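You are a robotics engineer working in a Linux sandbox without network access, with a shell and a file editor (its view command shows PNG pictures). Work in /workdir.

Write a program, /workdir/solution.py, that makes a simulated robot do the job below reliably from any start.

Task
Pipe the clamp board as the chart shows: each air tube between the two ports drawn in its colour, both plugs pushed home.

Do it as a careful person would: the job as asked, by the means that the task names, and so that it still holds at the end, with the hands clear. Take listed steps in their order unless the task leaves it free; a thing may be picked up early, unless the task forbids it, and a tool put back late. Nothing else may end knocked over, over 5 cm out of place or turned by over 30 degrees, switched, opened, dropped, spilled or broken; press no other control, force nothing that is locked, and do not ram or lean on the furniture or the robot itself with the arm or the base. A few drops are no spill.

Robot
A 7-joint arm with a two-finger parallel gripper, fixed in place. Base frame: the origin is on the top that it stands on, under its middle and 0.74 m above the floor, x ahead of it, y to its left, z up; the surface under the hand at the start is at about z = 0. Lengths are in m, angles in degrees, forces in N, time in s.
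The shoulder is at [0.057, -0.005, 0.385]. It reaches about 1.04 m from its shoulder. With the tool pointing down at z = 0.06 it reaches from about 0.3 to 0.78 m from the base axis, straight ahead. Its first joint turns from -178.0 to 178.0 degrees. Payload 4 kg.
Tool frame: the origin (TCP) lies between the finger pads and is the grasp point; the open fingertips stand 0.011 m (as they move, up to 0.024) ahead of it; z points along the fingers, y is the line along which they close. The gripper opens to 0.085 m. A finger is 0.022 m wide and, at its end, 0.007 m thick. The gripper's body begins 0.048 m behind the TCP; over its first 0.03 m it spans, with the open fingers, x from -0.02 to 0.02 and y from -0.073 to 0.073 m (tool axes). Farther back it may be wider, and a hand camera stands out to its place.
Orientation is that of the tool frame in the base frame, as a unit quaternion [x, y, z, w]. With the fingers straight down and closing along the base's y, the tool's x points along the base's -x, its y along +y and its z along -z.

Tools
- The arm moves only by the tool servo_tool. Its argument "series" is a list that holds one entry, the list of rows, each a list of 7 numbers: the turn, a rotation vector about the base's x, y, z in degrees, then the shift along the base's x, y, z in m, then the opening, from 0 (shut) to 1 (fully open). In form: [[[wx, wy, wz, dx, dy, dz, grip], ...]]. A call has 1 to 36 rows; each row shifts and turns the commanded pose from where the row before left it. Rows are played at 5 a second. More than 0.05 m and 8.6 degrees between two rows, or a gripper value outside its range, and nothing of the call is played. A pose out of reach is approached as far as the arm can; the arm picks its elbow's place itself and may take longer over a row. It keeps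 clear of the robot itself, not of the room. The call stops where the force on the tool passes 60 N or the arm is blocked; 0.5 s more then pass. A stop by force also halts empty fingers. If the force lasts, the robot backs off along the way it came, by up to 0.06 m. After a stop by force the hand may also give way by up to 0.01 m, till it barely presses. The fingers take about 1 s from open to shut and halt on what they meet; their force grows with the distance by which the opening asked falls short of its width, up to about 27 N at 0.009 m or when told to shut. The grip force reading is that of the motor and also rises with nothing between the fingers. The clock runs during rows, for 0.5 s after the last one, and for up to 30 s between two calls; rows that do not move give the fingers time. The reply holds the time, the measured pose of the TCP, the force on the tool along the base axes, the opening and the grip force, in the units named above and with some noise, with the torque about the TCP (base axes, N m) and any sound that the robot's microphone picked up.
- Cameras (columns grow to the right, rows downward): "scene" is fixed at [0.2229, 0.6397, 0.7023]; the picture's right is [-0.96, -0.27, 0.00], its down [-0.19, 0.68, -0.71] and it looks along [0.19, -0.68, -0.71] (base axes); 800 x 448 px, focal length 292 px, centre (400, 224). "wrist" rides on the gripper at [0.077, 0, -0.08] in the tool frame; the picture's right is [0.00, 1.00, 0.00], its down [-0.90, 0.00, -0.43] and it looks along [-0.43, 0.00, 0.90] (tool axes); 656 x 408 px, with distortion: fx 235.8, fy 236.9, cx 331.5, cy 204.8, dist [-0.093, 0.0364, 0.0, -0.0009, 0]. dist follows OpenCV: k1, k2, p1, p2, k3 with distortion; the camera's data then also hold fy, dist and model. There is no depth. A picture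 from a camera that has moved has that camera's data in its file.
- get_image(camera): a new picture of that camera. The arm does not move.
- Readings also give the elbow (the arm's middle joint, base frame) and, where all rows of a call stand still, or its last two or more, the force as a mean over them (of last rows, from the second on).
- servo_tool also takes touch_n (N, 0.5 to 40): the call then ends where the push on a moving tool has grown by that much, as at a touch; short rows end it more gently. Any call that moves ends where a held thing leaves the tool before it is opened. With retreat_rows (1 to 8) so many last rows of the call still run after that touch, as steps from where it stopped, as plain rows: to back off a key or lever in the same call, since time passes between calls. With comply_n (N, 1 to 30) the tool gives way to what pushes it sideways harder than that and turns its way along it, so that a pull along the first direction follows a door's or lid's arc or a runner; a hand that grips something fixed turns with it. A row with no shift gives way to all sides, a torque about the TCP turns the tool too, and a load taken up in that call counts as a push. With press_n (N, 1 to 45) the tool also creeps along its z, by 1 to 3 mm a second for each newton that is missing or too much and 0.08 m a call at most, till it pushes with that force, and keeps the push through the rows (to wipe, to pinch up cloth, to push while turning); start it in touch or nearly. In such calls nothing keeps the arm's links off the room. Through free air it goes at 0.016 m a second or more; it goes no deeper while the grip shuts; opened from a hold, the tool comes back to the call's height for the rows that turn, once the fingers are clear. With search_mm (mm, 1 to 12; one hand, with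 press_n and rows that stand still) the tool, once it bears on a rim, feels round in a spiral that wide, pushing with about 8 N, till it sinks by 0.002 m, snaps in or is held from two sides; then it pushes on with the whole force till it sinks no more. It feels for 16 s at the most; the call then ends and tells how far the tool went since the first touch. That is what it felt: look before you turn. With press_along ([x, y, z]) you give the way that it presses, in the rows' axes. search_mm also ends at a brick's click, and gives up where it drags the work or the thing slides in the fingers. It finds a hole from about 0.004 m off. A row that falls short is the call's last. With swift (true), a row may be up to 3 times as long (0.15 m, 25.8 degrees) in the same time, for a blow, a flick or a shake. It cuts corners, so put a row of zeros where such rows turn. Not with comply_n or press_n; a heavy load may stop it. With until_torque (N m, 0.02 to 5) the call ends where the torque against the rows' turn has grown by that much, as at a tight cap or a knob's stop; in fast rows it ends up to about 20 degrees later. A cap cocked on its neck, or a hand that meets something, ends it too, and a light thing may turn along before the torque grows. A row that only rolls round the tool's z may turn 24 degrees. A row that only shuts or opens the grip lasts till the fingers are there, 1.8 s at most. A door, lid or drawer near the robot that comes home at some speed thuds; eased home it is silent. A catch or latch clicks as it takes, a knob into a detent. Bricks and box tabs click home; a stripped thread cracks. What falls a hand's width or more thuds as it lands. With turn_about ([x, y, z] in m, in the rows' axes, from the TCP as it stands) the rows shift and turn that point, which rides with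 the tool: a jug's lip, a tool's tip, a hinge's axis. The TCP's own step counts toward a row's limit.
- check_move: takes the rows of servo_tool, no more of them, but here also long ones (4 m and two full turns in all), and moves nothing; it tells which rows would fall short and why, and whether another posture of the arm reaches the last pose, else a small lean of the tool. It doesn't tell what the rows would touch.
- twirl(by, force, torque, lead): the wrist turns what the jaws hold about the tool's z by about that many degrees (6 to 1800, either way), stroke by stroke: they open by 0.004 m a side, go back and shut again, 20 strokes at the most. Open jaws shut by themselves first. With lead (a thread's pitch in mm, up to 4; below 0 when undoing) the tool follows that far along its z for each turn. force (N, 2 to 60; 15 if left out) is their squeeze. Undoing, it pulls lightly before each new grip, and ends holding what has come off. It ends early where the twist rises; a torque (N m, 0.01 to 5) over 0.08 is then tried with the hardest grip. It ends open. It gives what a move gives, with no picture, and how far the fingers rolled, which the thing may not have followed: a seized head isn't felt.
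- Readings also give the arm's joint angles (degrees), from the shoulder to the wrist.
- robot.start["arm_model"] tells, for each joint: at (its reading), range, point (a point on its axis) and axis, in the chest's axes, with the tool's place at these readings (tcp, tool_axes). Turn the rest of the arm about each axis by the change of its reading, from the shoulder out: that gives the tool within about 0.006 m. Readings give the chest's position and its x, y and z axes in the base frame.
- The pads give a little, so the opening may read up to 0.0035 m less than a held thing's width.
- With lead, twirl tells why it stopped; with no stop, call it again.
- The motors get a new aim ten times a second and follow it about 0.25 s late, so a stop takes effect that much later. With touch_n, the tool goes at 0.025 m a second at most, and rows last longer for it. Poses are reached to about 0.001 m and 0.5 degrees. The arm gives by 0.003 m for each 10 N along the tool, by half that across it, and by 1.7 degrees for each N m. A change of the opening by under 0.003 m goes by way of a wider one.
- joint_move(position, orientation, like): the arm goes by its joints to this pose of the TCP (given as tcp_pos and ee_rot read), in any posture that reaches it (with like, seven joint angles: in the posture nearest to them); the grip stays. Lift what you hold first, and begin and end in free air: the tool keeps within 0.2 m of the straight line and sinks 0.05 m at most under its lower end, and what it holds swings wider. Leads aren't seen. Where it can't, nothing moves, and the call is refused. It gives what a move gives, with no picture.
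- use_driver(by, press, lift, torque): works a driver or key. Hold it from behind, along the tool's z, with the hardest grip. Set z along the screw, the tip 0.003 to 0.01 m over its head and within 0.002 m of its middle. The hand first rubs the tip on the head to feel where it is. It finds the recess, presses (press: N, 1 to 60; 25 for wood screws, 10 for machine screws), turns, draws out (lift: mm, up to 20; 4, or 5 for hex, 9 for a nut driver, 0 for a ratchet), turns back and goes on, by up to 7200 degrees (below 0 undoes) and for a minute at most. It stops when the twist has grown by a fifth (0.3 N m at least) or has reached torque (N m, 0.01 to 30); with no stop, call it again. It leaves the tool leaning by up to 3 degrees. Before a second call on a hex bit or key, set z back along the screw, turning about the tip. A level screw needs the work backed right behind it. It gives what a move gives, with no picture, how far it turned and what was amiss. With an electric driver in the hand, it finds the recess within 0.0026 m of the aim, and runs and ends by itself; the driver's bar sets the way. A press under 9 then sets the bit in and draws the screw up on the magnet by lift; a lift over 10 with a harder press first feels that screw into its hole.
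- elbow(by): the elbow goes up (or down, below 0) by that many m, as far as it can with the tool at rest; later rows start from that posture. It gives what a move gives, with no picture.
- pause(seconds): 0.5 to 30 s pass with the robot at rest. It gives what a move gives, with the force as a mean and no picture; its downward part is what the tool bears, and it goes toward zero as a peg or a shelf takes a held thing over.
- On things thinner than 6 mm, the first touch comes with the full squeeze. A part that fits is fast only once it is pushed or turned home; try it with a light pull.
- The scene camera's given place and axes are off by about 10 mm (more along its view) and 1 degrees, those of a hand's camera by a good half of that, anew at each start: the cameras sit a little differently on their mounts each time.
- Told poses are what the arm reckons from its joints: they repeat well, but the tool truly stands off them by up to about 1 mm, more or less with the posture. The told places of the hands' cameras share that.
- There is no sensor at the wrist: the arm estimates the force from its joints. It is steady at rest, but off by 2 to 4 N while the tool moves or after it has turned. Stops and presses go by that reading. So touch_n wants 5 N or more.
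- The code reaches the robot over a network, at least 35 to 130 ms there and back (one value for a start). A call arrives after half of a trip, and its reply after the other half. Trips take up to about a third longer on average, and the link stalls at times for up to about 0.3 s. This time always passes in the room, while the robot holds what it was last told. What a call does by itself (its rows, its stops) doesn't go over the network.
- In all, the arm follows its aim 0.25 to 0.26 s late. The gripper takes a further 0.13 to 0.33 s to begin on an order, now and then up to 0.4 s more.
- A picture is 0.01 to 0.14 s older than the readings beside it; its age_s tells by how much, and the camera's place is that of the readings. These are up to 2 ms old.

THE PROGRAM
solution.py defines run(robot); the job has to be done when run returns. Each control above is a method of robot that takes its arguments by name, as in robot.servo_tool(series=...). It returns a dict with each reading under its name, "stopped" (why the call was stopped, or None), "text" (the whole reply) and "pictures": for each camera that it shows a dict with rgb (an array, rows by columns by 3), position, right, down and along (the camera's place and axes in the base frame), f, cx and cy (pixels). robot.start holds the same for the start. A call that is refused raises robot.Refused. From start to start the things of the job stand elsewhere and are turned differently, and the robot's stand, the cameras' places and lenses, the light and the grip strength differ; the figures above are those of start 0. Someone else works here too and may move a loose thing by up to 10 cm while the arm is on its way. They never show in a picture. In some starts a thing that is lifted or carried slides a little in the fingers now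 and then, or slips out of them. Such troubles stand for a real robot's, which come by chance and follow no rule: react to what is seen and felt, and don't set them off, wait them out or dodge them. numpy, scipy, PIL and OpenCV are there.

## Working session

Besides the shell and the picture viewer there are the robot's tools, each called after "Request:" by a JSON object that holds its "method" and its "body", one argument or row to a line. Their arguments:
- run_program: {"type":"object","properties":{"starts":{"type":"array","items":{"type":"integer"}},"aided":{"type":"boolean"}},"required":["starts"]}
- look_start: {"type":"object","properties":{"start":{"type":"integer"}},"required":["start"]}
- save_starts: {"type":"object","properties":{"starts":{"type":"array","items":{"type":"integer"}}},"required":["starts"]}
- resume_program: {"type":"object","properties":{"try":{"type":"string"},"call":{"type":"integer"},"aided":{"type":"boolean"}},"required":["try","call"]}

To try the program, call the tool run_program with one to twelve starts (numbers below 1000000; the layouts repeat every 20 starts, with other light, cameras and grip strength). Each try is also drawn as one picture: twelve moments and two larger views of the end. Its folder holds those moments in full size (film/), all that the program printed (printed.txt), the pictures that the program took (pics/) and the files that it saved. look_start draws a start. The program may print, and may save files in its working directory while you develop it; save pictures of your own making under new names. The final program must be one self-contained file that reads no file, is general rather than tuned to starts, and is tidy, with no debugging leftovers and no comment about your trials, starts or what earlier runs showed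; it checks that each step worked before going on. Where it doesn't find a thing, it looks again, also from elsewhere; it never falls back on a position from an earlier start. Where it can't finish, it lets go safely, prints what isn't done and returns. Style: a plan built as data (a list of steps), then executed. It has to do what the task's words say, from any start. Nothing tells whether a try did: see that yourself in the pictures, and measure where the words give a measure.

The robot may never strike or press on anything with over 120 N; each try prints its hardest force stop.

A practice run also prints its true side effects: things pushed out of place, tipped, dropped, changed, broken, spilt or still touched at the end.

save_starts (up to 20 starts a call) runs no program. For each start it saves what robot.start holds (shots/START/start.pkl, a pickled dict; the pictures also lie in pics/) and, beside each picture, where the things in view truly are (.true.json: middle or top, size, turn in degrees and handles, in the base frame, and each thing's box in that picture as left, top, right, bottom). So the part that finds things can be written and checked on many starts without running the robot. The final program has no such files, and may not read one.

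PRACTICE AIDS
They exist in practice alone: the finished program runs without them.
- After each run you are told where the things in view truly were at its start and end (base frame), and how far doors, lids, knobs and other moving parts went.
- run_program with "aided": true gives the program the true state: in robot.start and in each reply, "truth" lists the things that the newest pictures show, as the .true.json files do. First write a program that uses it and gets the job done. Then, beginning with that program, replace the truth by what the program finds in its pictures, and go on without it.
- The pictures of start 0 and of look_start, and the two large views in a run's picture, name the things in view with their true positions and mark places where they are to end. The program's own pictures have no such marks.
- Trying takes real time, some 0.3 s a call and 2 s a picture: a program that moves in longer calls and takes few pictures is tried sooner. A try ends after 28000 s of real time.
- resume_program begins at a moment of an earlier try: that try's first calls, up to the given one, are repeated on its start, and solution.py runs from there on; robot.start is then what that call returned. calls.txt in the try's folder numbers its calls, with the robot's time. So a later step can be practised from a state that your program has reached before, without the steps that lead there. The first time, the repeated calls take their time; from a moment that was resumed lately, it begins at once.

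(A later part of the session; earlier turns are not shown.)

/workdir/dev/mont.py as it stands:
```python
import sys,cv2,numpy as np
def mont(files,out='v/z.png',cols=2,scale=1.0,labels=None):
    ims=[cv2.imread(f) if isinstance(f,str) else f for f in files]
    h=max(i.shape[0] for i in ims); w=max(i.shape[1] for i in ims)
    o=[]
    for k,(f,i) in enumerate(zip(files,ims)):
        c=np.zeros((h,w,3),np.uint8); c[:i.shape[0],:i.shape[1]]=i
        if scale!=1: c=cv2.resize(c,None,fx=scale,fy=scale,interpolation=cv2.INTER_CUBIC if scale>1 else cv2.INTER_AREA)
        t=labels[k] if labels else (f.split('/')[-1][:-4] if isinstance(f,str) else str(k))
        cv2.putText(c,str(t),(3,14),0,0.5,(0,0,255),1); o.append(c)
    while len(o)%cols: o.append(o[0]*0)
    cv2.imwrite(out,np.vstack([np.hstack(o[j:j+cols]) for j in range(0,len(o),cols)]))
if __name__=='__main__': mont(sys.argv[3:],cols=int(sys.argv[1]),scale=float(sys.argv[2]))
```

```bash
cd /workdir; R=$(ls -d runs/* | tail -1); cat $R/printed.txt | sed 's/q \[[^]]*\]//'; python3 dev/mont.py 3 0.8 $(ls $R/pics/*wrist.png | tail -n +2); cp v/z.png v/y.png;  python3 dev/mont.py 2 1 $(ls $R/pics/*scene.png | tail -n +2)
```

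```text
move [0.46 0.32 0.4 ] -> [0.4604 0.3203 0.3993] rerr [ 0.16 -0.16 -0.  ] F [-0.4, 1.1, -1.7] M [0.0, -0.41, 0.21] gap 0.0853 0.0  None None t 3.0 []
move [0.46 0.32 0.06] -> [0.461  0.3207 0.0611] rerr [0.21 0.25 0.01] F [0.2, 2.9, -1.8] M [-0.19, -0.37, 0.03] gap 0.03 0.2  None None t 5.7 []
move [0.4585 0.3193 0.026 ] -> [0.4577 0.3189 0.0255] rerr [-0.22 -0.13  0.01] F [0.2, 2.7, -0.5] M [-0.08, -0.4, 0.16] gap 0.03 0.1  None None t 6.7 []
move [0.4585 0.3193 0.026 ] -> [0.4587 0.3193 0.0265] rerr [0.23 0.02 0.01] F [-0.9, 3.6, -2.3] M [-0.17, -0.54, 0.12] gap 0.03 0.0  None None t 7.5 []
move [0.4585 0.3193 0.026 ] -> [0.4586 0.319  0.0264] rerr [-0.22 -0.13  0.01] F [-0.5, 3.0, -2.1] M [-0.02, -0.47, 0.23] gap 0.0097 26.9  None None t 8.9 []
move [0.4585 0.3193 0.07  ] -> [0.458  0.3192 0.07  ] rerr [0.21 0.25 0.01] F [0.0, 3.0, -3.2] M [-0.01, -0.55, 0.18] gap 0.0097 26.7  None None t 10.0 []
    {'name': 'blue air tube', 'centre': [0.633, 0.347, 0.02], 'corners': [[0.471, 0.321, 0.049], [0.471, 0.321, 0.049], [0.795, 0.38, 0.005], [0.795, 0.38, 0.005]], 'top_z': 0.049}
    {'name': 'blue tube plug', 'centre': [0.814, 0.384, 0.005], 'size': [0.01, 0.01, 0.044], 'yaw': 99.0, 'tilt': 90, 'foot_top_z': [0.0, 0.01]}
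    {'name': 'blue tube plug', 'centre': [0.451, 0.319, 0.048], 'size': [0.01, 0.01, 0.044], 'yaw': -91.0, 'tilt': 90, 'foot_top_z': [0.044, 0.053]}
move [0.4493 0.275  0.0712] -> [0.4496 0.2751 0.0703] rerr [ 0.24 -0.08  0.16] F [-0.2, 2.1, -0.8] M [-0.12, -0.19, 0.08] gap 0.0097 27.0  None None t 13.0 []
move [0.4493 0.265  0.0712] -> [0.4495 0.265  0.0718] rerr [-0.41 -0.24  0.16] F [0.7, 3.1, -0.8] M [-0.39, -0.02, -0.06] gap 0.0097 27.1  None None t 13.7 []
move [0.4493 0.265  0.0712] -> [0.4493 0.2654 0.0712] rerr [ 0.16 -0.   -0.4 ] F [-0.5, 2.2, -1.5] M [-0.19, -0.36, -0.03] gap 0.0097 27.0  None None t 14.9 []
    {'name': 'blue air tube', 'centre': [0.566, 0.363, 0.02], 'corners': [[0.455, 0.314, 0.047], [0.449, 0.278, 0.05], [0.725, 0.388, 0.005], [0.725, 0.388, 0.005]], 'top_z': 0.05}
    {'name': 'blue tube plug', 'centre': [0.745, 0.386, 0.006], 'size': [0.01, 0.01, 0.044], 'yaw': -88.0, 'tilt': 92, 'foot_top_z': [-0.001, 0.012]}
    {'name': 'blue tube plug', 'centre': [0.449, 0.258, 0.05], 'size': [0.01, 0.01, 0.044], 'yaw': 7.0, 'tilt': 90, 'foot_top_z': [0.045, 0.055]}
move [0.4493 0.262  0.0712] -> [0.4491 0.2622 0.0708] rerr [0.08 0.24 0.08] F [0.8, 3.6, -1.9] M [-0.38, -0.35, -0.04] gap 0.0097 27.3  None None t 16.3 []
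move [0.4493 0.26   0.0712] -> [0.4495 0.2596 0.0717] rerr [0.08 0.24 0.08] F [0.1, 2.6, -1.5] M [-0.25, -0.35, 0.02] gap 0.0097 26.5  None None t 17.4 []
move [0.4493 0.258  0.0712] -> [0.4492 0.2582 0.071 ] rerr [-0.16 -0.32  0.08] F [0.2, 3.9, -2.0] M [-0.2, -0.3, 0.07] gap 0.0097 26.5  None None t 18.6 []
move [0.4493 0.256  0.0712] -> [0.4498 0.2564 0.0714] rerr [-0.08  0.08 -0.4 ] F [1.6, 4.0, -2.2] M [-0.17, -0.38, 0.03] gap 0.0097 27.0  None None t 19.8 []
move [0.4493 0.254  0.0712] -> [0.4499 0.2551 0.0714] rerr [-0.32  0.32 -0.08] F [3.2, 6.5, -1.3] M [-0.31, -0.15, -0.03] gap 0.0097 26.8  None None t 20.9 []
move [0.4493 0.252  0.0712] -> [0.45   0.2524 0.0712] rerr [ 0.16 -0.16  0.32] F [2.9, 6.6, -2.5] M [-0.31, -0.45, 0.08] gap 0.0097 26.9  None None t 22.1 []
move [0.4493 0.25   0.0712] -> [0.4497 0.2515 0.0714] rerr [-0.08  0.24 -0.49] F [4.5, 9.4, -2.2] M [-0.4, -0.14, 0.08] gap 0.0097 26.6  None None t 23.3 []
move [0.4493 0.248  0.0712] -> [0.4498 0.2503 0.0716] rerr [-0.24  0.08 -0.08] F [4.8, 11.6, -2.7] M [-0.16, -0.24, 0.08] gap 0.0097 26.0  None None t 24.5 []
move [0.4493 0.246  0.0712] -> [0.4496 0.2464 0.0716] rerr [-0.4   0.24 -0.08] F [4.3, 12.3, -2.1] M [-0.07, -0.53, 0.18] gap 0.0097 27.2  None None t 25.6 []
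move [0.4493 0.244  0.0712] -> [0.4499 0.2453 0.0714] rerr [ 0.    0.16 -0.  ] F [5.4, 14.1, -1.6] M [-0.03, -0.55, 0.14] gap 0.0097 26.5  None None t 26.8 []
move [0.4493 0.242  0.0712] -> [0.4498 0.2452 0.0715] rerr [-0.24 -0.08 -0.16] F [6.8, 17.6, -3.6] M [0.06, -0.52, 0.18] gap 0.0097 26.6  None None t 28.0 []
move [0.4493 0.24   0.0712] -> [0.4497 0.2449 0.0718] rerr [-0.81  0.16 -0.16] F [9.1, 24.5, -5.7] M [0.16, -0.38, 0.18] gap 0.0097 26.5  None None t 29.2 []
    {'name': 'blue air tube', 'centre': [0.563, 0.352, 0.021], 'corners': [[0.452, 0.287, 0.049], [0.449, 0.258, 0.051], [0.719, 0.39, 0.005], [0.719, 0.39, 0.005]], 'top_z': 0.051}
    {'name': 'blue tube plug', 'centre': [0.739, 0.39, 0.005], 'size': [0.01, 0.01, 0.044], 'yaw': -87.0, 'tilt': 91, 'foot_top_z': [-0.001, 0.012]}
    {'name': 'blue tube plug', 'centre': [0.45, 0.238, 0.05], 'size': [0.01, 0.01, 0.044], 'yaw': -39.0, 'tilt': 89, 'foot_top_z': [0.045, 0.056]}
move [0.4497 0.2449 0.0718] -> [0.4498 0.245  0.0717] rerr [0. 0. 0.] F [-0.7, 2.5, -1.8] M [-0.2, -0.4, 0.06] gap 0.0256 0.0  None None t 31.6 []
move [0.4498 0.245  0.1217] -> [0.445  0.2291 0.1188] rerr [ 1.94 -0.98  0.89] F [-0.5, 3.0, -2.5] M [-0.28, -0.25, 0.17] gap 0.0256 0.0  None None t 32.6 []
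    {'name': 'blue air tube', 'centre': [0.563, 0.352, 0.021], 'corners': [[0.453, 0.287, 0.048], [0.45, 0.258, 0.05], [0.719, 0.39, 0.005], [0.719, 0.39, 0.005]], 'top_z': 0.05}
    {'name': 'blue tube plug', 'centre': [0.739, 0.39, 0.005], 'size': [0.01, 0.01, 0.044], 'yaw': -88.0, 'tilt': 91, 'foot_top_z': [-0.001, 0.011]}
    {'name': 'blue tube plug', 'centre': [0.45, 0.238, 0.05], 'size': [0.01, 0.01, 0.044], 'yaw': -5.0, 'tilt': 90, 'foot_top_z': [0.045, 0.055]}
```

View /workdir/v/z.png

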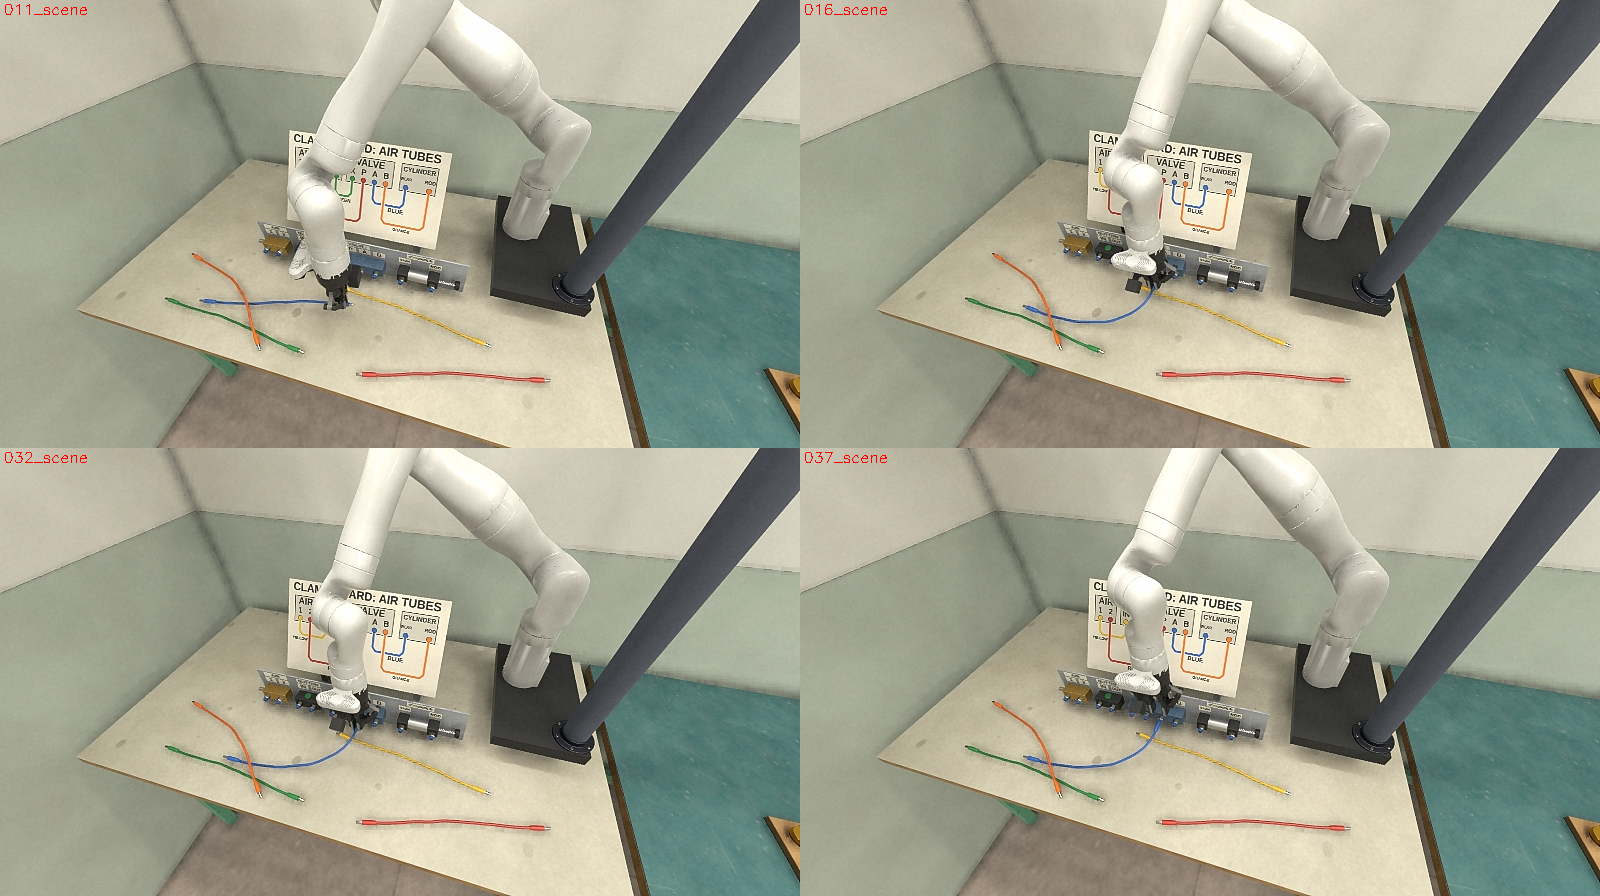

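View /workdir/v/y.png

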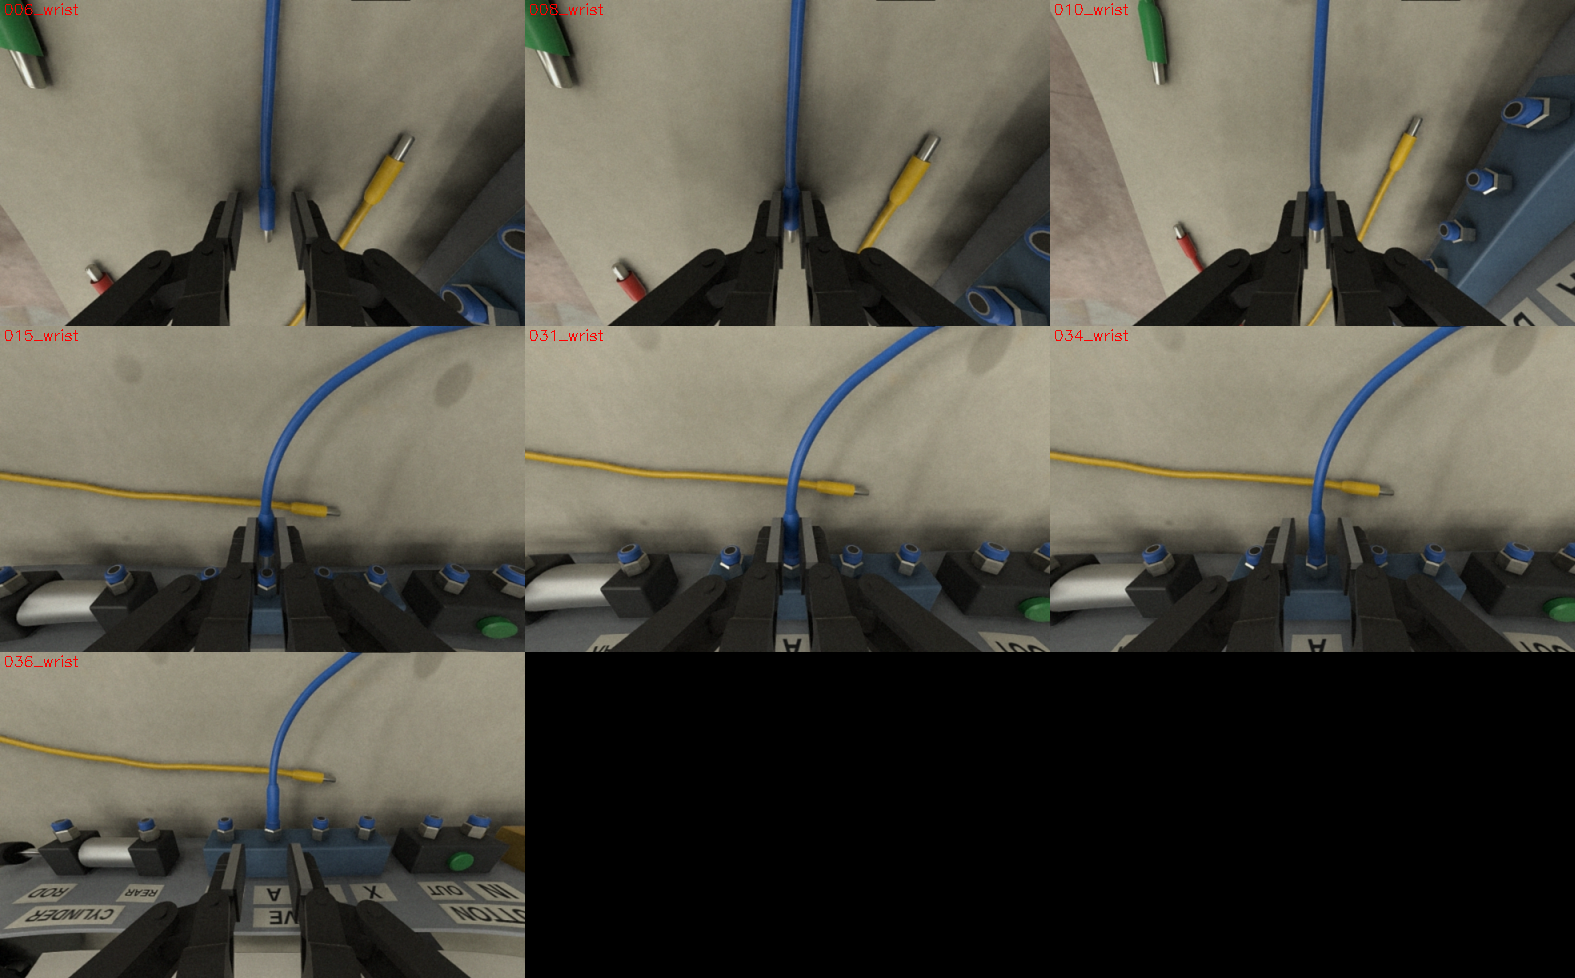

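```bash
cd /workdir; sed -n 10,18p runs/004_start0/calls.txt; cat > dev/base1.py <<'E'
import numpy as np, pickle, time, os
from scipy.spatial.transform import Rotation as Rot
np.set_printoptions(suppress=True,linewidth=200)
KN=['stopped', 'text', 'time', 'tcp_pos', 'ee_rot', 'wrist_force', 'moment', 'finger_gap', 'grip_force', 'joint angles', 'elbow', "joints allow a turn about the tool's z of", 'chest position', 'chest axes', 'truth', 'pictures']
def down(psi, pitch=0.0, roll=0.0):
    c,s=np.cos(np.radians(psi)),np.sin(np.radians(psi))
    R=np.array([[c,s,0],[s,-c,0],[0,0,-1.]])
    return R@Rot.from_euler('XY',[roll,pitch],degrees=True).as_matrix()
class Arm:
    def __init__(s,robot):
        s.r=robot; s.log=[]; s.up(robot.start if 'tcp_pos' in robot.start else robot.pause(seconds=0.5)); s.grip=s.gap/0.0853 if s.gap>0.012 else 0.0; s.sync()
    def sync(s): s.cp=s.p.copy(); s.cR=s.R.copy()
    def up(s,r):
        s.last=r; s.p=np.array(r['tcp_pos']); s.R=Rot.from_quat(r['ee_rot']).as_matrix(); s.gap=r['finger_gap']; return r
    def move(s,p=None,R=None,grip=None,step=0.03,hold=0,v=True,**kw):
        p=s.cp if p is None else np.array(p,float); R=s.cR if R is None else R
        if grip is not None: s.grip=grip
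        s.grip=min(s.grip,1)
        w=Rot.from_matrix(R@s.cR.T).as_rotvec(degrees=True); d=p-s.cp
        n=int(max(1,np.ceil(np.linalg.norm(d)/step),np.ceil(np.linalg.norm(w)/8)))
        rows=[[*(w/n),*(d/n),s.grip]]*n+[[0]*6+[s.grip]]*hold
        for i in range(0,len(rows),36):
            r=s.up(s.r.servo_tool(series=[[[float(x) for x in row] for row in rows[i:i+36]]],**kw))
            if r['stopped']: break
        s.cp=p; s.cR=R
        if v or r['stopped']: print(np.round(p,4),'e',np.round((s.p-p)*1e3,1),np.round(Rot.from_matrix(s.R@R.T).as_rotvec(degrees=True),1),'F',r['wrist_force'],'gap',s.gap,r['stopped'] or '','t',r['time'],kw or '',{k:r[k] for k in r if k not in KN} or '', r['joint angles'] if v==2 else '')
        return r
    def pic(s,cam='wrist'):
        r=s.r.get_image(camera=cam); c=r['pictures'][cam]
        s.log.append(dict(cam=cam,pic=c,p=s.p,R=s.R,gap=s.gap,q=s.last['joint angles'],truth=r.get('truth')))
        pickle.dump(s.log,open('log.pkl','wb'))
        return r
    def tr(s,col,r=None):
        r=r or s.pic('scene'); T=r['truth']
        print('   ',[(t['centre'],t.get('tilt')) for t in (T['things'] if isinstance(T,dict) else T) if col in t['name'] and 'plug' in t['name']])
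E
cat > dev/e3.py <<'E'
def run(robot):
    a=Arm(robot)
    for dx,dz in [(0.001,0),(0.002,0),(0.003,0),(-0.001,0),(-0.002,0),(0,0.0015),(0,0.0025),(0,-0.0015),(0,-0.0025)]:
        print('offset',dx,dz)
        p=np.array([0.4498+dx,0.265,0.0713+dz])
        a.move(p,down(90),hold=1)
        a.move(p-[0,0.008,0],step=0.003); r=a.move(p-[0,0.014,0],step=0.003); a.tr('blue',r)
        a.move(p,step=0.004)
    p=np.array([0.4498,0.265,0.0713]); a.move(p); a.tr('blue')
    print('touch')
    r=a.move(p-[0,0.035,0],step=0.003,touch_n=6); print(r['text']); a.sync()
    a.move(hold=2)
    r=a.move(hold=8,press_n=20,press_along=[0,-1,0]); print(r['text']); a.sync(); a.tr('blue')
    a.move(hold=2)
    for k in range(8): a.move(a.cp+[0,0.003,0],step=0.003)
    a.tr('blue'); a.pic()
E
cat dev/base1.py dev/e3.py > solution.py
```

```text
10 10.2 s get_image
11 13.0 s servo_tool
12 13.7 s servo_tool
13 14.9 s servo_tool
14 15.0 s get_image
15 15.1 s get_image
16 16.3 s servo_tool
17 17.4 s servo_tool
18 18.6 s servo_tool
```

Request:
{"method": "resume_program", "body": {
  "try": "004_start0",
  "call": 13,
  "aided": true
}}

```text
start 0: the program ran to its end; ended at 73 s after 53 calls; force stops 0; side effects: clamp blue tube b is still touched; picture: runs/005_start0/film.png
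truly, at the start (base frame, m): green air tube middle [0.719, 0.417, 0.004]; green tube plug middle [0.906, 0.407, 0.005], turned -38.0 degrees; green tube plug middle [0.533, 0.435, 0.005], turned 62.0 degrees; red air tube middle [0.177, 0.395, 0.004]; red tube plug middle [0.358, 0.443, 0.005], turned -72.0 degrees; red tube plug middle [-0.005, 0.355, 0.005], turned 97.0 degrees; orange air tube middle [0.777, 0.335, 0.006]; orange tube plug middle [0.949, 0.27, 0.005], turned 76.0 degrees; orange tube plug middle [0.628, 0.443, 0.006], turned 166.0 degrees; yellow air tube middle [0.306, 0.276, 0.004]; yellow tube plug middle [0.492, 0.253, 0.005], turned -92.0 degrees; yellow tube plug middle [0.122, 0.306, 0.005], turned 77.0 degrees; blue air tube middle [0.636, 0.348, 0.004]; blue tube plug middle [0.819, 0.385, 0.005], turned -66.0 degrees; blue tube plug middle [0.451, 0.318, 0.005], turned 87.0 degrees
truly, at the end (base frame, m): green air tube middle [0.719, 0.417, 0.004]; green tube plug middle [0.906, 0.407, 0.005], turned -82.0 degrees; green tube plug middle [0.533, 0.435, 0.005], turned 72.0 degrees; red air tube middle [0.177, 0.395, 0.004]; red tube plug middle [0.358, 0.443, 0.005], turned -72.0 degrees; red tube plug middle [-0.005, 0.355, 0.005], turned 97.0 degrees; orange air tube middle [0.777, 0.336, 0.006]; orange tube plug middle [0.949, 0.268, 0.005], turned 74.0 degrees; orange tube plug middle [0.625, 0.442, 0.006], turned -145.0 degrees; yellow air tube middle [0.306, 0.276, 0.004]; yellow tube plug middle [0.492, 0.253, 0.005], turned -92.0 degrees; yellow tube plug middle [0.122, 0.306, 0.005], turned 77.0 degrees; blue air tube middle [0.561, 0.356, 0.02]; blue tube plug middle [0.736, 0.393, 0.005], turned -90.0 degrees; blue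 tube plug middle [0.45, 0.241, 0.05], turned 41.0 degrees
ne, as far along as the tool got"} 
time: 60.1
tcp_pos: [0.4498, 0.2517, 0.0714]
ee_rot: [0.706, 0.708, 0.001, 0.001]
wrist_force: [-1.2, -0.6, -0.2]
moment: [-0.33, -0.02, 0.06]
finger_gap: 0.0097
grip_force: 26.3
joint angles: [16.6, 52.8, -25.2, 102.7, 38.6, 33.2, 24.0]
elbow: [0.3809, 0.0889, 0.6418]
joints allow a turn about the tool's z of: [290.0, -180.0]
chest position: [0.0, -0.0001, 0.3847]
chest axes: [[1.0, 0.0, 0.0], [0.0, 1.0, 0.0], [0.0, 0.0, 1.0]]
stopped in row 6: the force on the tool changed by as much as was asked; the commanded pose now lies on the row's line, as far along as the tool got
[0.4498 0.2517 0.0714] e [ 0.1  0.2 -0.2] [-0.3 -0.  -0.2] F [-2.7, -1.0, 1.0] gap 0.0097  t 61.3  {'mean force': [-2.33, -0.81, 0.78]} 
[0.4498 0.2517 0.0714] e [-0.4 -7.2  0.8] [ 1.7 -0.4  0.5] F [-0.2, 20.1, -2.7] gap 0.0097  t 63.6 {'press_n': 20, 'press_along': [0, -1, 0]} {'mean force': [-0.54, 13.87, -1.42], 'heard': 'snap'} 
time: 63.6
tcp_pos: [0.4494, 0.2445, 0.0722]
ee_rot: [0.703, 0.711, 0.014, -0.007]
wrist_force: [-0.2, 20.1, -2.7]
mean force: [-0.54, 13.87, -1.42]
moment: [0.23, -0.03, 0.1]
finger_gap: 0.0097
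grip_force: 27.0
joint angles: [14.6, 52.1, -25.4, 104.9, 39.2, 30.4, 25.0]
elbow: [0.3811, 0.078, 0.6451]
joints allow a turn about the tool's z of: [290.0, -170.0]
chest position: [0.0, -0.0001, 0.3847]
chest axes: [[1.0, 0.0, 0.0], [0.0, 1.0, 0.0], [0.0, 0.0, 1.0]]
heard: snap
    [([0.736, 0.393, 0.005], 91), ([0.45, 0.238, 0.051], 88)]
[0.4494 0.2445 0.0722] e [0. 0. 0.] [0. 0. 0.] F [-0.3, 20.0, -2.7] gap 0.0097  t 64.9  {'mean force': [-0.21, 20.03, -2.62]} 
[0.4494 0.2475 0.0722] e [ 0.1 -2.8 -0.2] [-0.4  0.1 -0.2] F [-0.2, 17.0, -2.6] gap 0.0097  t 65.9   
[0.4494 0.2505 0.0722] e [ 0.1 -5.7 -0.3] [-0.8  0.2 -0.3] F [-1.2, 13.1, -1.3] gap 0.0097  t 66.8   
[0.4494 0.2535 0.0722] e [ 0.2 -8.6 -0.5] [-1.1  0.2 -0.5] F [-1.6, 7.2, 0.1] gap 0.0097  t 67.8   
[0.4494 0.2565 0.0722] e [  0.3 -11.5  -0.7] [-1.5  0.2 -0.6] F [0.2, 3.6, -1.1] gap 0.0097  t 68.8   
[0.4494 0.2595 0.0722] e [  0.4 -14.3  -0.9] [-1.8  0.3 -0.7] F [-1.0, 0.1, 0.0] gap 0.0097  t 69.8   
[0.4494 0.2625 0.0722] e [  0.5 -17.1  -1. ] [-2.2  0.4 -0.7] F [-1.8, -4.4, 1.1] gap 0.0097  t 70.7   
[0.4494 0.2655 0.0722] e [  0.7 -19.8  -1.2] [-2.5  0.4 -0.7] F [-0.7, -8.0, 0.8] gap 0.0097  t 71.7   
[0.4494 0.2685 0.0722] e [  0.7 -19.7  -1.3] [-2.5  0.4 -0.7] F [-1.7, -9.9, 1.5] gap 0.0097  t 72.7   
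    [([0.736, 0.393, 0.005], 90), ([0.45, 0.241, 0.05], 91)]
```

```bash
cd /workdir; R=$(ls -d runs/* | tail -1); head -75 $R/printed.txt
```

```text
offset 0.001 0
[0.4508 0.265  0.0713] e [-0.4  0.   0. ] [-0.  -0.5 -0.2] F [0.6, 2.6, -2.7] gap 0.0097  t 15.9   
[0.4508 0.257  0.0713] e [-0.8  0.4 -0.2] [-0.1 -0.4 -0.2] F [-1.7, 4.0, 0.5] gap 0.0097  t 17.0   
[0.4508 0.251  0.0713] e [-0.9  1.5  0. ] [ 0.2 -0.4 -0.2] F [-2.3, 7.1, -2.6] gap 0.0097  t 18.2   
    [([0.742, 0.388, 0.006], 92), ([0.45, 0.246, 0.05], 90)]
[0.4508 0.265  0.0713] e [0.3 0.2 0.2] [-0.2 -0.5 -0.2] F [-0.2, 0.9, -2.0] gap 0.0097  t 19.6   
offset 0.002 0
[0.4518 0.265  0.0713] e [ 0.   0.1 -0.2] [-0.1 -0.4 -0.2] F [0.3, 1.6, -1.4] gap 0.0097  t 20.6   
[0.4518 0.257  0.0713] e [-1.2  0.8 -0.2] [ 0.1 -0.4 -0.2] F [-3.0, 5.8, -2.6] gap 0.0097  t 21.7   
[0.4518 0.251  0.0713] e [-1.8  1.9  0.1] [ 0.2 -0.3 -0.2] F [-1.7, 7.0, -3.0] gap 0.0097  t 23.0   
    [([0.741, 0.389, 0.005], 91), ([0.45, 0.246, 0.05], 90)]
[0.4518 0.265  0.0713] e [ 0.2  0.1 -0.3] [-0.2 -0.5 -0.1] F [-0.8, 0.8, -2.4] gap 0.0097  t 24.4   
offset 0.003 0
[0.4528 0.265  0.0713] e [-0.4  0.  -0.5] [-0.1 -0.4 -0.1] F [-1.1, 1.6, -1.8] gap 0.0097  t 25.4   
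[0.4528 0.257  0.0713] e [-0.7  2.1  0.5] [ 0.2 -0.4  0. ] F [-1.4, 7.2, -3.0] gap 0.0097  t 26.6   
[0.4528 0.251  0.0713] e [-0.8  7.8  0.9] [ 0.9 -0.6  0.2] F [-0.7, 12.8, -3.1] gap 0.0097  t 27.7   
    [([0.741, 0.389, 0.005], 90), ([0.452, 0.252, 0.051], 89)]
[0.4528 0.265  0.0713] e [-0.4 -0.6 -0.5] [-0.1 -0.2  0. ] F [0.8, 2.5, -2.2] gap 0.0097  t 29.1   
offset -0.001 0
[0.4488 0.265  0.0713] e [-0.1  0.   0. ] [-0.  -0.2  0. ] F [0.5, 2.4, -3.2] gap 0.0097  t 30.1   
[0.4488 0.257  0.0713] e [ 0.9 -0.4  0.2] [ 0.1 -0.2  0. ] F [2.0, 4.7, -2.6] gap 0.0097  t 31.2   
[0.4488 0.251  0.0713] e [0.9 0.9 0.1] [ 0.3 -0.3  0.1] F [1.6, 6.2, -2.7] gap 0.0097  t 32.4   
    [([0.74, 0.389, 0.005], 91), ([0.45, 0.245, 0.05], 90)]
[0.4488 0.265  0.0713] e [ 0.   0.1 -0.9] [-0.1 -0.1  0. ] F [-0.3, 0.9, -2.4] gap 0.0097  t 33.8   
offset -0.002 0
[0.4478 0.265  0.0713] e [ 0.1 -0.5 -0.4] [-0.  -0.2  0. ] F [-0.3, 2.0, -2.1] gap 0.0097  t 34.8   
[0.4478 0.257  0.0713] e [0.  2.1 0.5] [ 0.3 -0.3  0.2] F [0.6, 6.5, -2.7] gap 0.0097  t 36.0   
[0.4478 0.251  0.0713] e [1.8 1.7 0.4] [ 0.4 -0.4  0.1] F [2.2, 5.7, -1.5] gap 0.0097  t 37.1   
    [([0.74, 0.389, 0.005], 91), ([0.45, 0.246, 0.05], 89)]
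[0.4478 0.265  0.0713] e [-0.3 -0.9 -0.5] [-0.1 -0.2  0. ] F [0.1, 1.4, -1.6] gap 0.0097  t 38.5   
offset 0 0.0015
[0.4498 0.265  0.0728] e [-0.2 -0.4  0.3] [-0.  -0.2  0. ] F [-0.5, 2.6, -2.2] gap 0.0097  t 39.5   
[0.4498 0.257  0.0728] e [ 0.3  0.4 -0.7] [ 0.2 -0.2  0. ] F [-0.2, 6.7, -2.7] gap 0.0097  t 40.7   
[0.4498 0.251  0.0728] e [ 0.1  1.  -1.1] [ 0.3 -0.2  0. ] F [0.7, 5.8, -4.7] gap 0.0097  t 41.8   
    [([0.739, 0.39, 0.005], 91), ([0.45, 0.245, 0.05], 90)]
[0.4498 0.265  0.0728] e [-0.3 -0.7 -0.3] [-0.1 -0.2  0. ] F [0.6, -0.2, -1.0] gap 0.0097  t 43.2   
offset 0 0.0025
[0.4498 0.265  0.0738] e [-0.2 -0.5 -0.4] [-0.  -0.2  0. ] F [1.0, 1.9, -1.4] gap 0.0097  t 44.2   
[0.4498 0.257  0.0738] e [-0.5  2.1 -0.2] [ 0.3 -0.2  0.2] F [0.4, 7.7, -2.3] gap 0.0097  t 45.4   
[0.4498 0.251  0.0738] e [-0.8  7.7  0.4] [ 1.  -0.3  0.3] F [0.7, 14.8, -5.3] gap 0.0097  t 46.6   
    [([0.739, 0.39, 0.005], 91), ([0.449, 0.252, 0.053], 89)]
[0.4498 0.265  0.0738] e [-0.1 -1.1 -0.1] [-0.1 -0.2  0. ] F [-1.8, 2.1, -1.8] gap 0.0097  t 47.9   
offset 0 -0.0015
[0.4498 0.265  0.0698] e [-0.3 -0.5 -0.2] [-0.  -0.2  0. ] F [-0.8, 2.4, -0.7] gap 0.0097  t 48.9   
[0.4498 0.257  0.0698] e [0.2 0.5 1. ] [ 0.2 -0.3  0.1] F [-1.4, 6.8, -0.7] gap 0.0097  t 50.1   
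[0.4498 0.251  0.0698] e [0.2 1.3 1.7] [-0.  -0.2  0. ] F [-1.7, 5.8, 2.4] gap 0.0097  t 51.2   
    [([0.739, 0.39, 0.005], 91), ([0.45, 0.245, 0.05], 90)]
[0.4498 0.265  0.0698] e [-0.2 -0.9 -0.3] [-0.1 -0.2  0. ] F [1.0, 1.4, -1.6] gap 0.0097  t 52.6   
offset 0 -0.0025
[0.4498 0.265  0.0688] e [-0.5 -0.8 -0.8] [-0.1 -0.2  0. ] F [0.1, 1.9, -0.4] gap 0.0097  t 53.6   
[0.4498 0.257  0.0688] e [-0.3  1.9  0.4] [ 0.4 -0.2  0.2] F [1.2, 7.4, -3.9] gap 0.0097  t 54.8   
[0.4498 0.251  0.0688] e [-0.3  7.5  0.9] [ 1.1 -0.4  0.3] F [-0.1, 13.3, -4.1] gap 0.0097  t 56.0   
    [([0.739, 0.39, 0.005], 90), ([0.45, 0.252, 0.048], 89)]
[0.4498 0.265  0.0688] e [-0.4 -1.2 -0.1] [-0.1 -0.2  0. ] F [-0.9, 1.6, -1.5] gap 0.0097  t 57.4   
[0.4498 0.265  0.0713] e [-0.4 -1.3 -0.4] [-0.  -0.2  0. ] F [0.5, 1.7, -2.2] gap 0.0097  t 58.1   
    [([0.739, 0.39, 0.005], 90), ([0.449, 0.257, 0.05], 90)]
touch
[0.4498 0.23   0.0713] e [ 0.  21.7  0.1] [-0.  -0.2  0.2] F [-1.2, -0.6, -0.2] gap 0.0097 stopped in row 6: the force on the tool changed by as much as was asked; the commanded pose now lies on the row's line, as far along as the tool got t 60.1 {'touch_n': 6} {'stopped in row 6': "the force on the tool changed by as much as was asked; the commanded pose now lies on the row's line, as far along as the tool got"} 
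time: 60.1
tcp_pos: [0.4498, 0.2517, 0.0714]
ee_rot: [0.706, 0.708, 0.001, 0.001]
wrist_force: [-1.2, -0.6, -0.2]
moment: [-0.33, -0.02, 0.06]
finger_gap: 0.0097
grip_force: 26.3
joint angles: [16.6, 52.8, -25.2, 102.7, 38.6, 33.2, 24.0]
elbow: [0.3809, 0.0889, 0.6418]
joints allow a turn about the tool's z of: [290.0, -180.0]
chest position: [0.0, -0.0001, 0.3847]
chest axes: [[1.0, 0.0, 0.0], [0.0, 1.0, 0.0], [0.0, 0.0, 1.0]]
stopped in row 6: the force on the tool changed by as much as was asked; the commanded pose now lies on the row's line, as far along as the tool got
[0.4498 0.2517 0.0714] e [ 0.1  0.2 -0.2] [-0.3 -0.  -0.2] F [-2.7, -1.0, 1.0] gap 0.0097  t 61.3  {'mean force': [-2.33, -0.81, 0.78]} 
[0.4498 0.2517 0.0714] e [-0.4 -7.2  0.8] [ 1.7 -0.4  0.5] F [-0.2, 20.1, -2.7] gap 0.0097  t 63.6 {'press_n': 20, 'press_along': [0, -1, 0]} {'mean force': [-0.54, 13.87, -1.42], 'heard': 'snap'} 
time: 63.6
tcp_pos: [0.4494, 0.2445, 0.0722]
```

```bash
cd /workdir; cat > dev/e4.py <<'E'
def run(robot):
    a=Arm(robot); a.psi=180.0 if robot.start['joint angles'][6]>0 else -180.0
    def path(pts,step=0.03,hold=0,**kw):
        rows=[]; cur=np.r_[a.cp,a.psi]
        for q in pts:
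            d=np.array(q,float)-cur; n=int(max(1,np.ceil(np.linalg.norm(d[:3])/step),np.ceil(abs(d[3])/8)))
            rows+=[[0,0,d[3]/n,*(d[:3]/n),min(a.grip,1)]]*n; cur=cur+d
        rows+=[[0]*6+[a.grip]]*hold
        for i in range(0,len(rows),36):
            r=a.up(robot.servo_tool(series=[[[float(x) for x in row] for row in rows[i:i+36]]],**kw))
            if r['stopped'] or 'heard' in r: print('!!',r['stopped'],r.get('heard'))
            if r['stopped']: break
        a.cp=cur[:3]; a.psi=cur[3]; a.cR=down(a.psi)
        print(cur.round(3),'e',np.round((a.p-a.cp)*1e3,1),np.round(Rot.from_matrix(a.R@a.cR.T).as_rotvec(degrees=True),1),r['wrist_force'],a.gap,r['joint angles'],r['elbow'],r['time'])
        return r
    def plugs(col):
        path([[*a.cp[:2],0.14,a.psi],[0.42,0.36,0.25,90]],step=0.048)
        T=a.pic()['truth']; T=T['things'] if isinstance(T,dict) else T
        C=np.array([t for t in T if t['name']==col+' air tube'][0]['corners']); o=[]
        for t in T:
            if t['name']==col+' tube plug':
                c=np.array(t['centre']); e=C[np.linalg.norm(C-c,axis=1).argmin()]; u=(e-c)/np.linalg.norm(e-c)
                o.append((c+u*0.008,(np.degrees(np.arctan2(u[1],u[0]))+110)%360-110,t.get('tilt')))
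        print(col,o); return sorted(o,key=lambda q:q[0][0])
    def pick(q):
        g,psi,_=q; a.grip=0.28
        path([[g[0],g[1],0.12,psi]],step=0.048); path([[g[0],g[1],g[2]+0.045,psi]]); a.pic()
        path([[g[0],g[1],g[2]+0.0205,psi]],step=0.01); a.move(grip=0,hold=2)
    def insert(x):
        path([[x,0.264,0.0708,90]],step=0.01,hold=1); a.pic()
        r=path([[x,0.215,0.0708,90]],step=0.003,touch_n=17); a.cp[1]=a.p[1]
        a.move(grip=0.25,hold=2)
    path([[*a.cp[:2],0.42,a.psi],[0.45,0.33,0.42,90]],step=0.048)
    r=a.up(robot.elbow(by=0.2)); print(r['text'])
    for col,y in (('green',0.385),('orange',0.35),('blue',0.29)):
        q=plugs(col)[0]; pick(q)
        path([[*a.cp[:2],0.06,a.psi],[0.42,y,0.06,0],[0.06,y,0.06,0],[0.05,y,0.03,0]]); a.move(grip=0.28,hold=2)
    for col,x1,x2 in (('yellow',0.73,0.63),('red',0.69,0.49),('green',0.59,0.53),('blue',0.45,0.34),('orange',0.41,0.26)):
        q=plugs(col)[1]; pick(q)
        path([[*a.cp[:2],0.10,a.psi],[max(x1-0.08,a.cp[0]),0.36,0.10,165],[x1,0.29,0.10,90],[x1,0.272,0.08,90]])
        insert(x1-0.0003)
        q=plugs(col)[0]; pick(q)
        path([[*a.cp[:2],0.10,a.psi],[x2,0.29,0.10,90],[x2,0.272,0.08,90]])
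        insert(x2-0.0003)
    plugs('red')
E
cat dev/base1.py dev/e4.py > solution.py
```

```text
(no output)
```

Request:
{"method": "run_program", "body": {
  "starts": [8],
  "aided": true
}}

```text
start 8: the program ran to its end; ended at 278 s after 151 calls; force stops 2, the hardest at 95 N; side effects: none; picture: runs/006_start8/film.png
truly, at the start (base frame, m): green air tube middle [0.721, 0.443, 0.004]; green tube plug middle [0.908, 0.454, 0.005], turned -83.0 degrees; green tube plug middle [0.534, 0.441, 0.005], turned 87.0 degrees; red air tube middle [0.215, 0.428, 0.004]; red tube plug middle [0.401, 0.417, 0.005], turned -90.0 degrees; red tube plug middle [0.028, 0.446, 0.005], turned 79.0 degrees; orange air tube middle [0.766, 0.367, 0.004]; orange tube plug middle [0.952, 0.349, 0.005], turned -91.0 degrees; orange tube plug middle [0.58, 0.393, 0.005], turned 78.0 degrees; yellow air tube middle [0.347, 0.297, 0.004]; yellow tube plug middle [0.529, 0.34, 0.005], turned -72.0 degrees; yellow tube plug middle [0.163, 0.263, 0.005], turned 97.0 degrees; blue air tube middle [0.779, 0.264, 0.004]; blue tube plug middle [0.965, 0.241, 0.005], turned -94.0 degrees; blue tube plug middle [0.595, 0.294, 0.005], turned 79.0 degrees
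truly, at the end (base frame, m): green air tube middle [0.478, 0.391, 0.007]; green tube plug middle [0.616, 0.267, 0.021], turned 52.0 degrees; green tube plug middle [0.332, 0.508, 0.0], turned -126.0 degrees; red air tube middle [0.622, 0.338, 0.007]; red tube plug middle [0.792, 0.416, 0.005], turned -62.0 degrees; red tube plug middle [0.45, 0.264, 0.005], turned 111.0 degrees; orange air tube middle [0.465, 0.239, 0.003]; orange tube plug middle [0.649, 0.267, 0.005], turned 38.0 degrees; orange tube plug middle [0.28, 0.248, 0.005], turned -96.0 degrees; yellow air tube middle [0.661, 0.339, 0.021]; yellow tube plug middle [0.73, 0.238, 0.05], turned -19.0 degrees; yellow tube plug middle [0.592, 0.251, 0.011], turned 176.0 degrees; blue air tube middle [0.469, 0.216, 0.008]; blue tube plug middle [0.635, 0.278, 0.008], turned 167.0 degrees; blue tube plug middle [0.284, 0.204, 0.005], turned -89.0 degrees
0.071 90.   ] e [ 2.2 -0.3 74.9] [ 4.4 -0.6  2.2] [0.0, -1.3, -0.4] 0.0 [-6.4, 49.6, -54.1, 113.9, 56.0, 43.3, 11.7] [0.374, -0.0431, 0.6611] 254.2
[0.4097 0.2147 0.0708] e [ 2.1  0.1 74.9] [ 4.4 -0.6  2.2] F [0.4, -1.1, -0.3] gap 0.0207  t 255.9  {'mean force': [0.36, -1.22, -0.42], 'hardest press of base, trunk or arm so far': '62 N', 'stops so far': '3, the hardest at 95 N'} 
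[ 0.42  0.36  0.25 90.  ] e [ 1.5  0.4 75.4] [ 4.4 -0.6  2.2] [-1.0, -2.5, -0.4] 0.0207 [9.2, 43.6, -64.3, 82.4, 38.7, 74.0, 17.4] [0.3439, 0.0371, 0.693] 257.8
orange [(array([0.64137134, 0.26459095, 0.005     ]), np.float64(197.52556837372288), 92), (array([0.2879603 , 0.24720397, 0.005     ]), np.float64(-5.710593137499657), 90)]
[ 0.288  0.247  0.12  -5.711] e [ 2.  -0.6 75.6] [-0.9 -4.3  1.8] [1.6, -0.6, -0.2] 0.0241 [27.3, 26.3, -30.3, 125.2, 31.6, 34.0, -85.4] [0.2259, 0.0788, 0.7631] 260.9
[ 0.288  0.247  0.05  -5.711] e [ 1.5 -0.4 75.8] [-1.  -4.2  1.9] [-0.4, -1.1, 0.6] 0.0241 [36.8, 35.6, -18.5, 128.6, 44.5, 21.0, -97.9] [0.258, 0.1411, 0.7279] 262.2
[ 0.288  0.247  0.026 -5.711] e [ 1.5 -0.  75.3] [-1.  -4.2  1.9] [1.1, -1.8, 0.8] 0.0241 [41.4, 39.0, -12.3, 129.2, 48.3, 15.6, -101.7] [0.261, 0.1702, 0.7131] 263.4
[0.288  0.2472 0.0255] e [ 1.5 -0.  75.4] [-1.  -4.2  1.9] F [1.1, -1.0, 0.6] gap 0.0  t 265.2  {'mean force': [1.08, -1.31, 0.54], 'hardest press of base, trunk or arm so far': '62 N', 'stops so far': '3, the hardest at 95 N'} 
[ 0.26   0.272  0.08  90.   ] e [ 1.9  0.8 75.4] [ 4.5 -0.6  2.2] [0.5, 0.1, 0.0] 0.0 [13.9, 41.2, -53.1, 128.2, 60.1, 35.1, -19.2] [0.3271, 0.0581, 0.7049] 269.0
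[ 0.26   0.264  0.071 90.   ] e [ 1.6  0.5 75.6] [ 4.4 -0.6  2. ] [-0.4, -0.8, 1.2] 0.0 [14.4, 41.5, -50.9, 129.8, 62.8, 32.9, -21.2] [0.328, 0.0609, 0.7032] 270.1
[ 0.26   0.215  0.071 90.   ] e [ 2.2 -0.1 75.6] [ 4.5 -0.7  2. ] [0.2, -0.1, -1.6] 0.0 [8.0, 38.4, -49.4, 136.2, 66.2, 28.3, -19.9] [0.3161, 0.0278, 0.718] 274.4
[0.2597 0.2149 0.0708] e [ 2.2  0.1 75.6] [ 4.5 -0.7  2. ] F [0.5, -0.2, -1.6] gap 0.0207  t 276.1  {'mean force': [0.29, -0.16, -1.74], 'hardest press of base, trunk or arm so far': '62 N', 'stops so far': '3, the hardest at 95 N'} 
[ 0.42  0.36  0.25 90.  ] e [ 2.4  0.  75.1] [ 4.5 -0.2  2. ] [-0.4, -1.9, -1.9] 0.0207 [8.8, 44.6, -65.7, 82.1, 39.7, 74.8, 16.8] [0.349, 0.0351, 0.6881] 278.3
red [(array([0.7849297, 0.4122569, 0.005    ]), np.float64(207.89727103094765), 90), (array([0.45750674, 0.26676564, 0.005     ]), np.float64(20.22485943116814), 90)]
```

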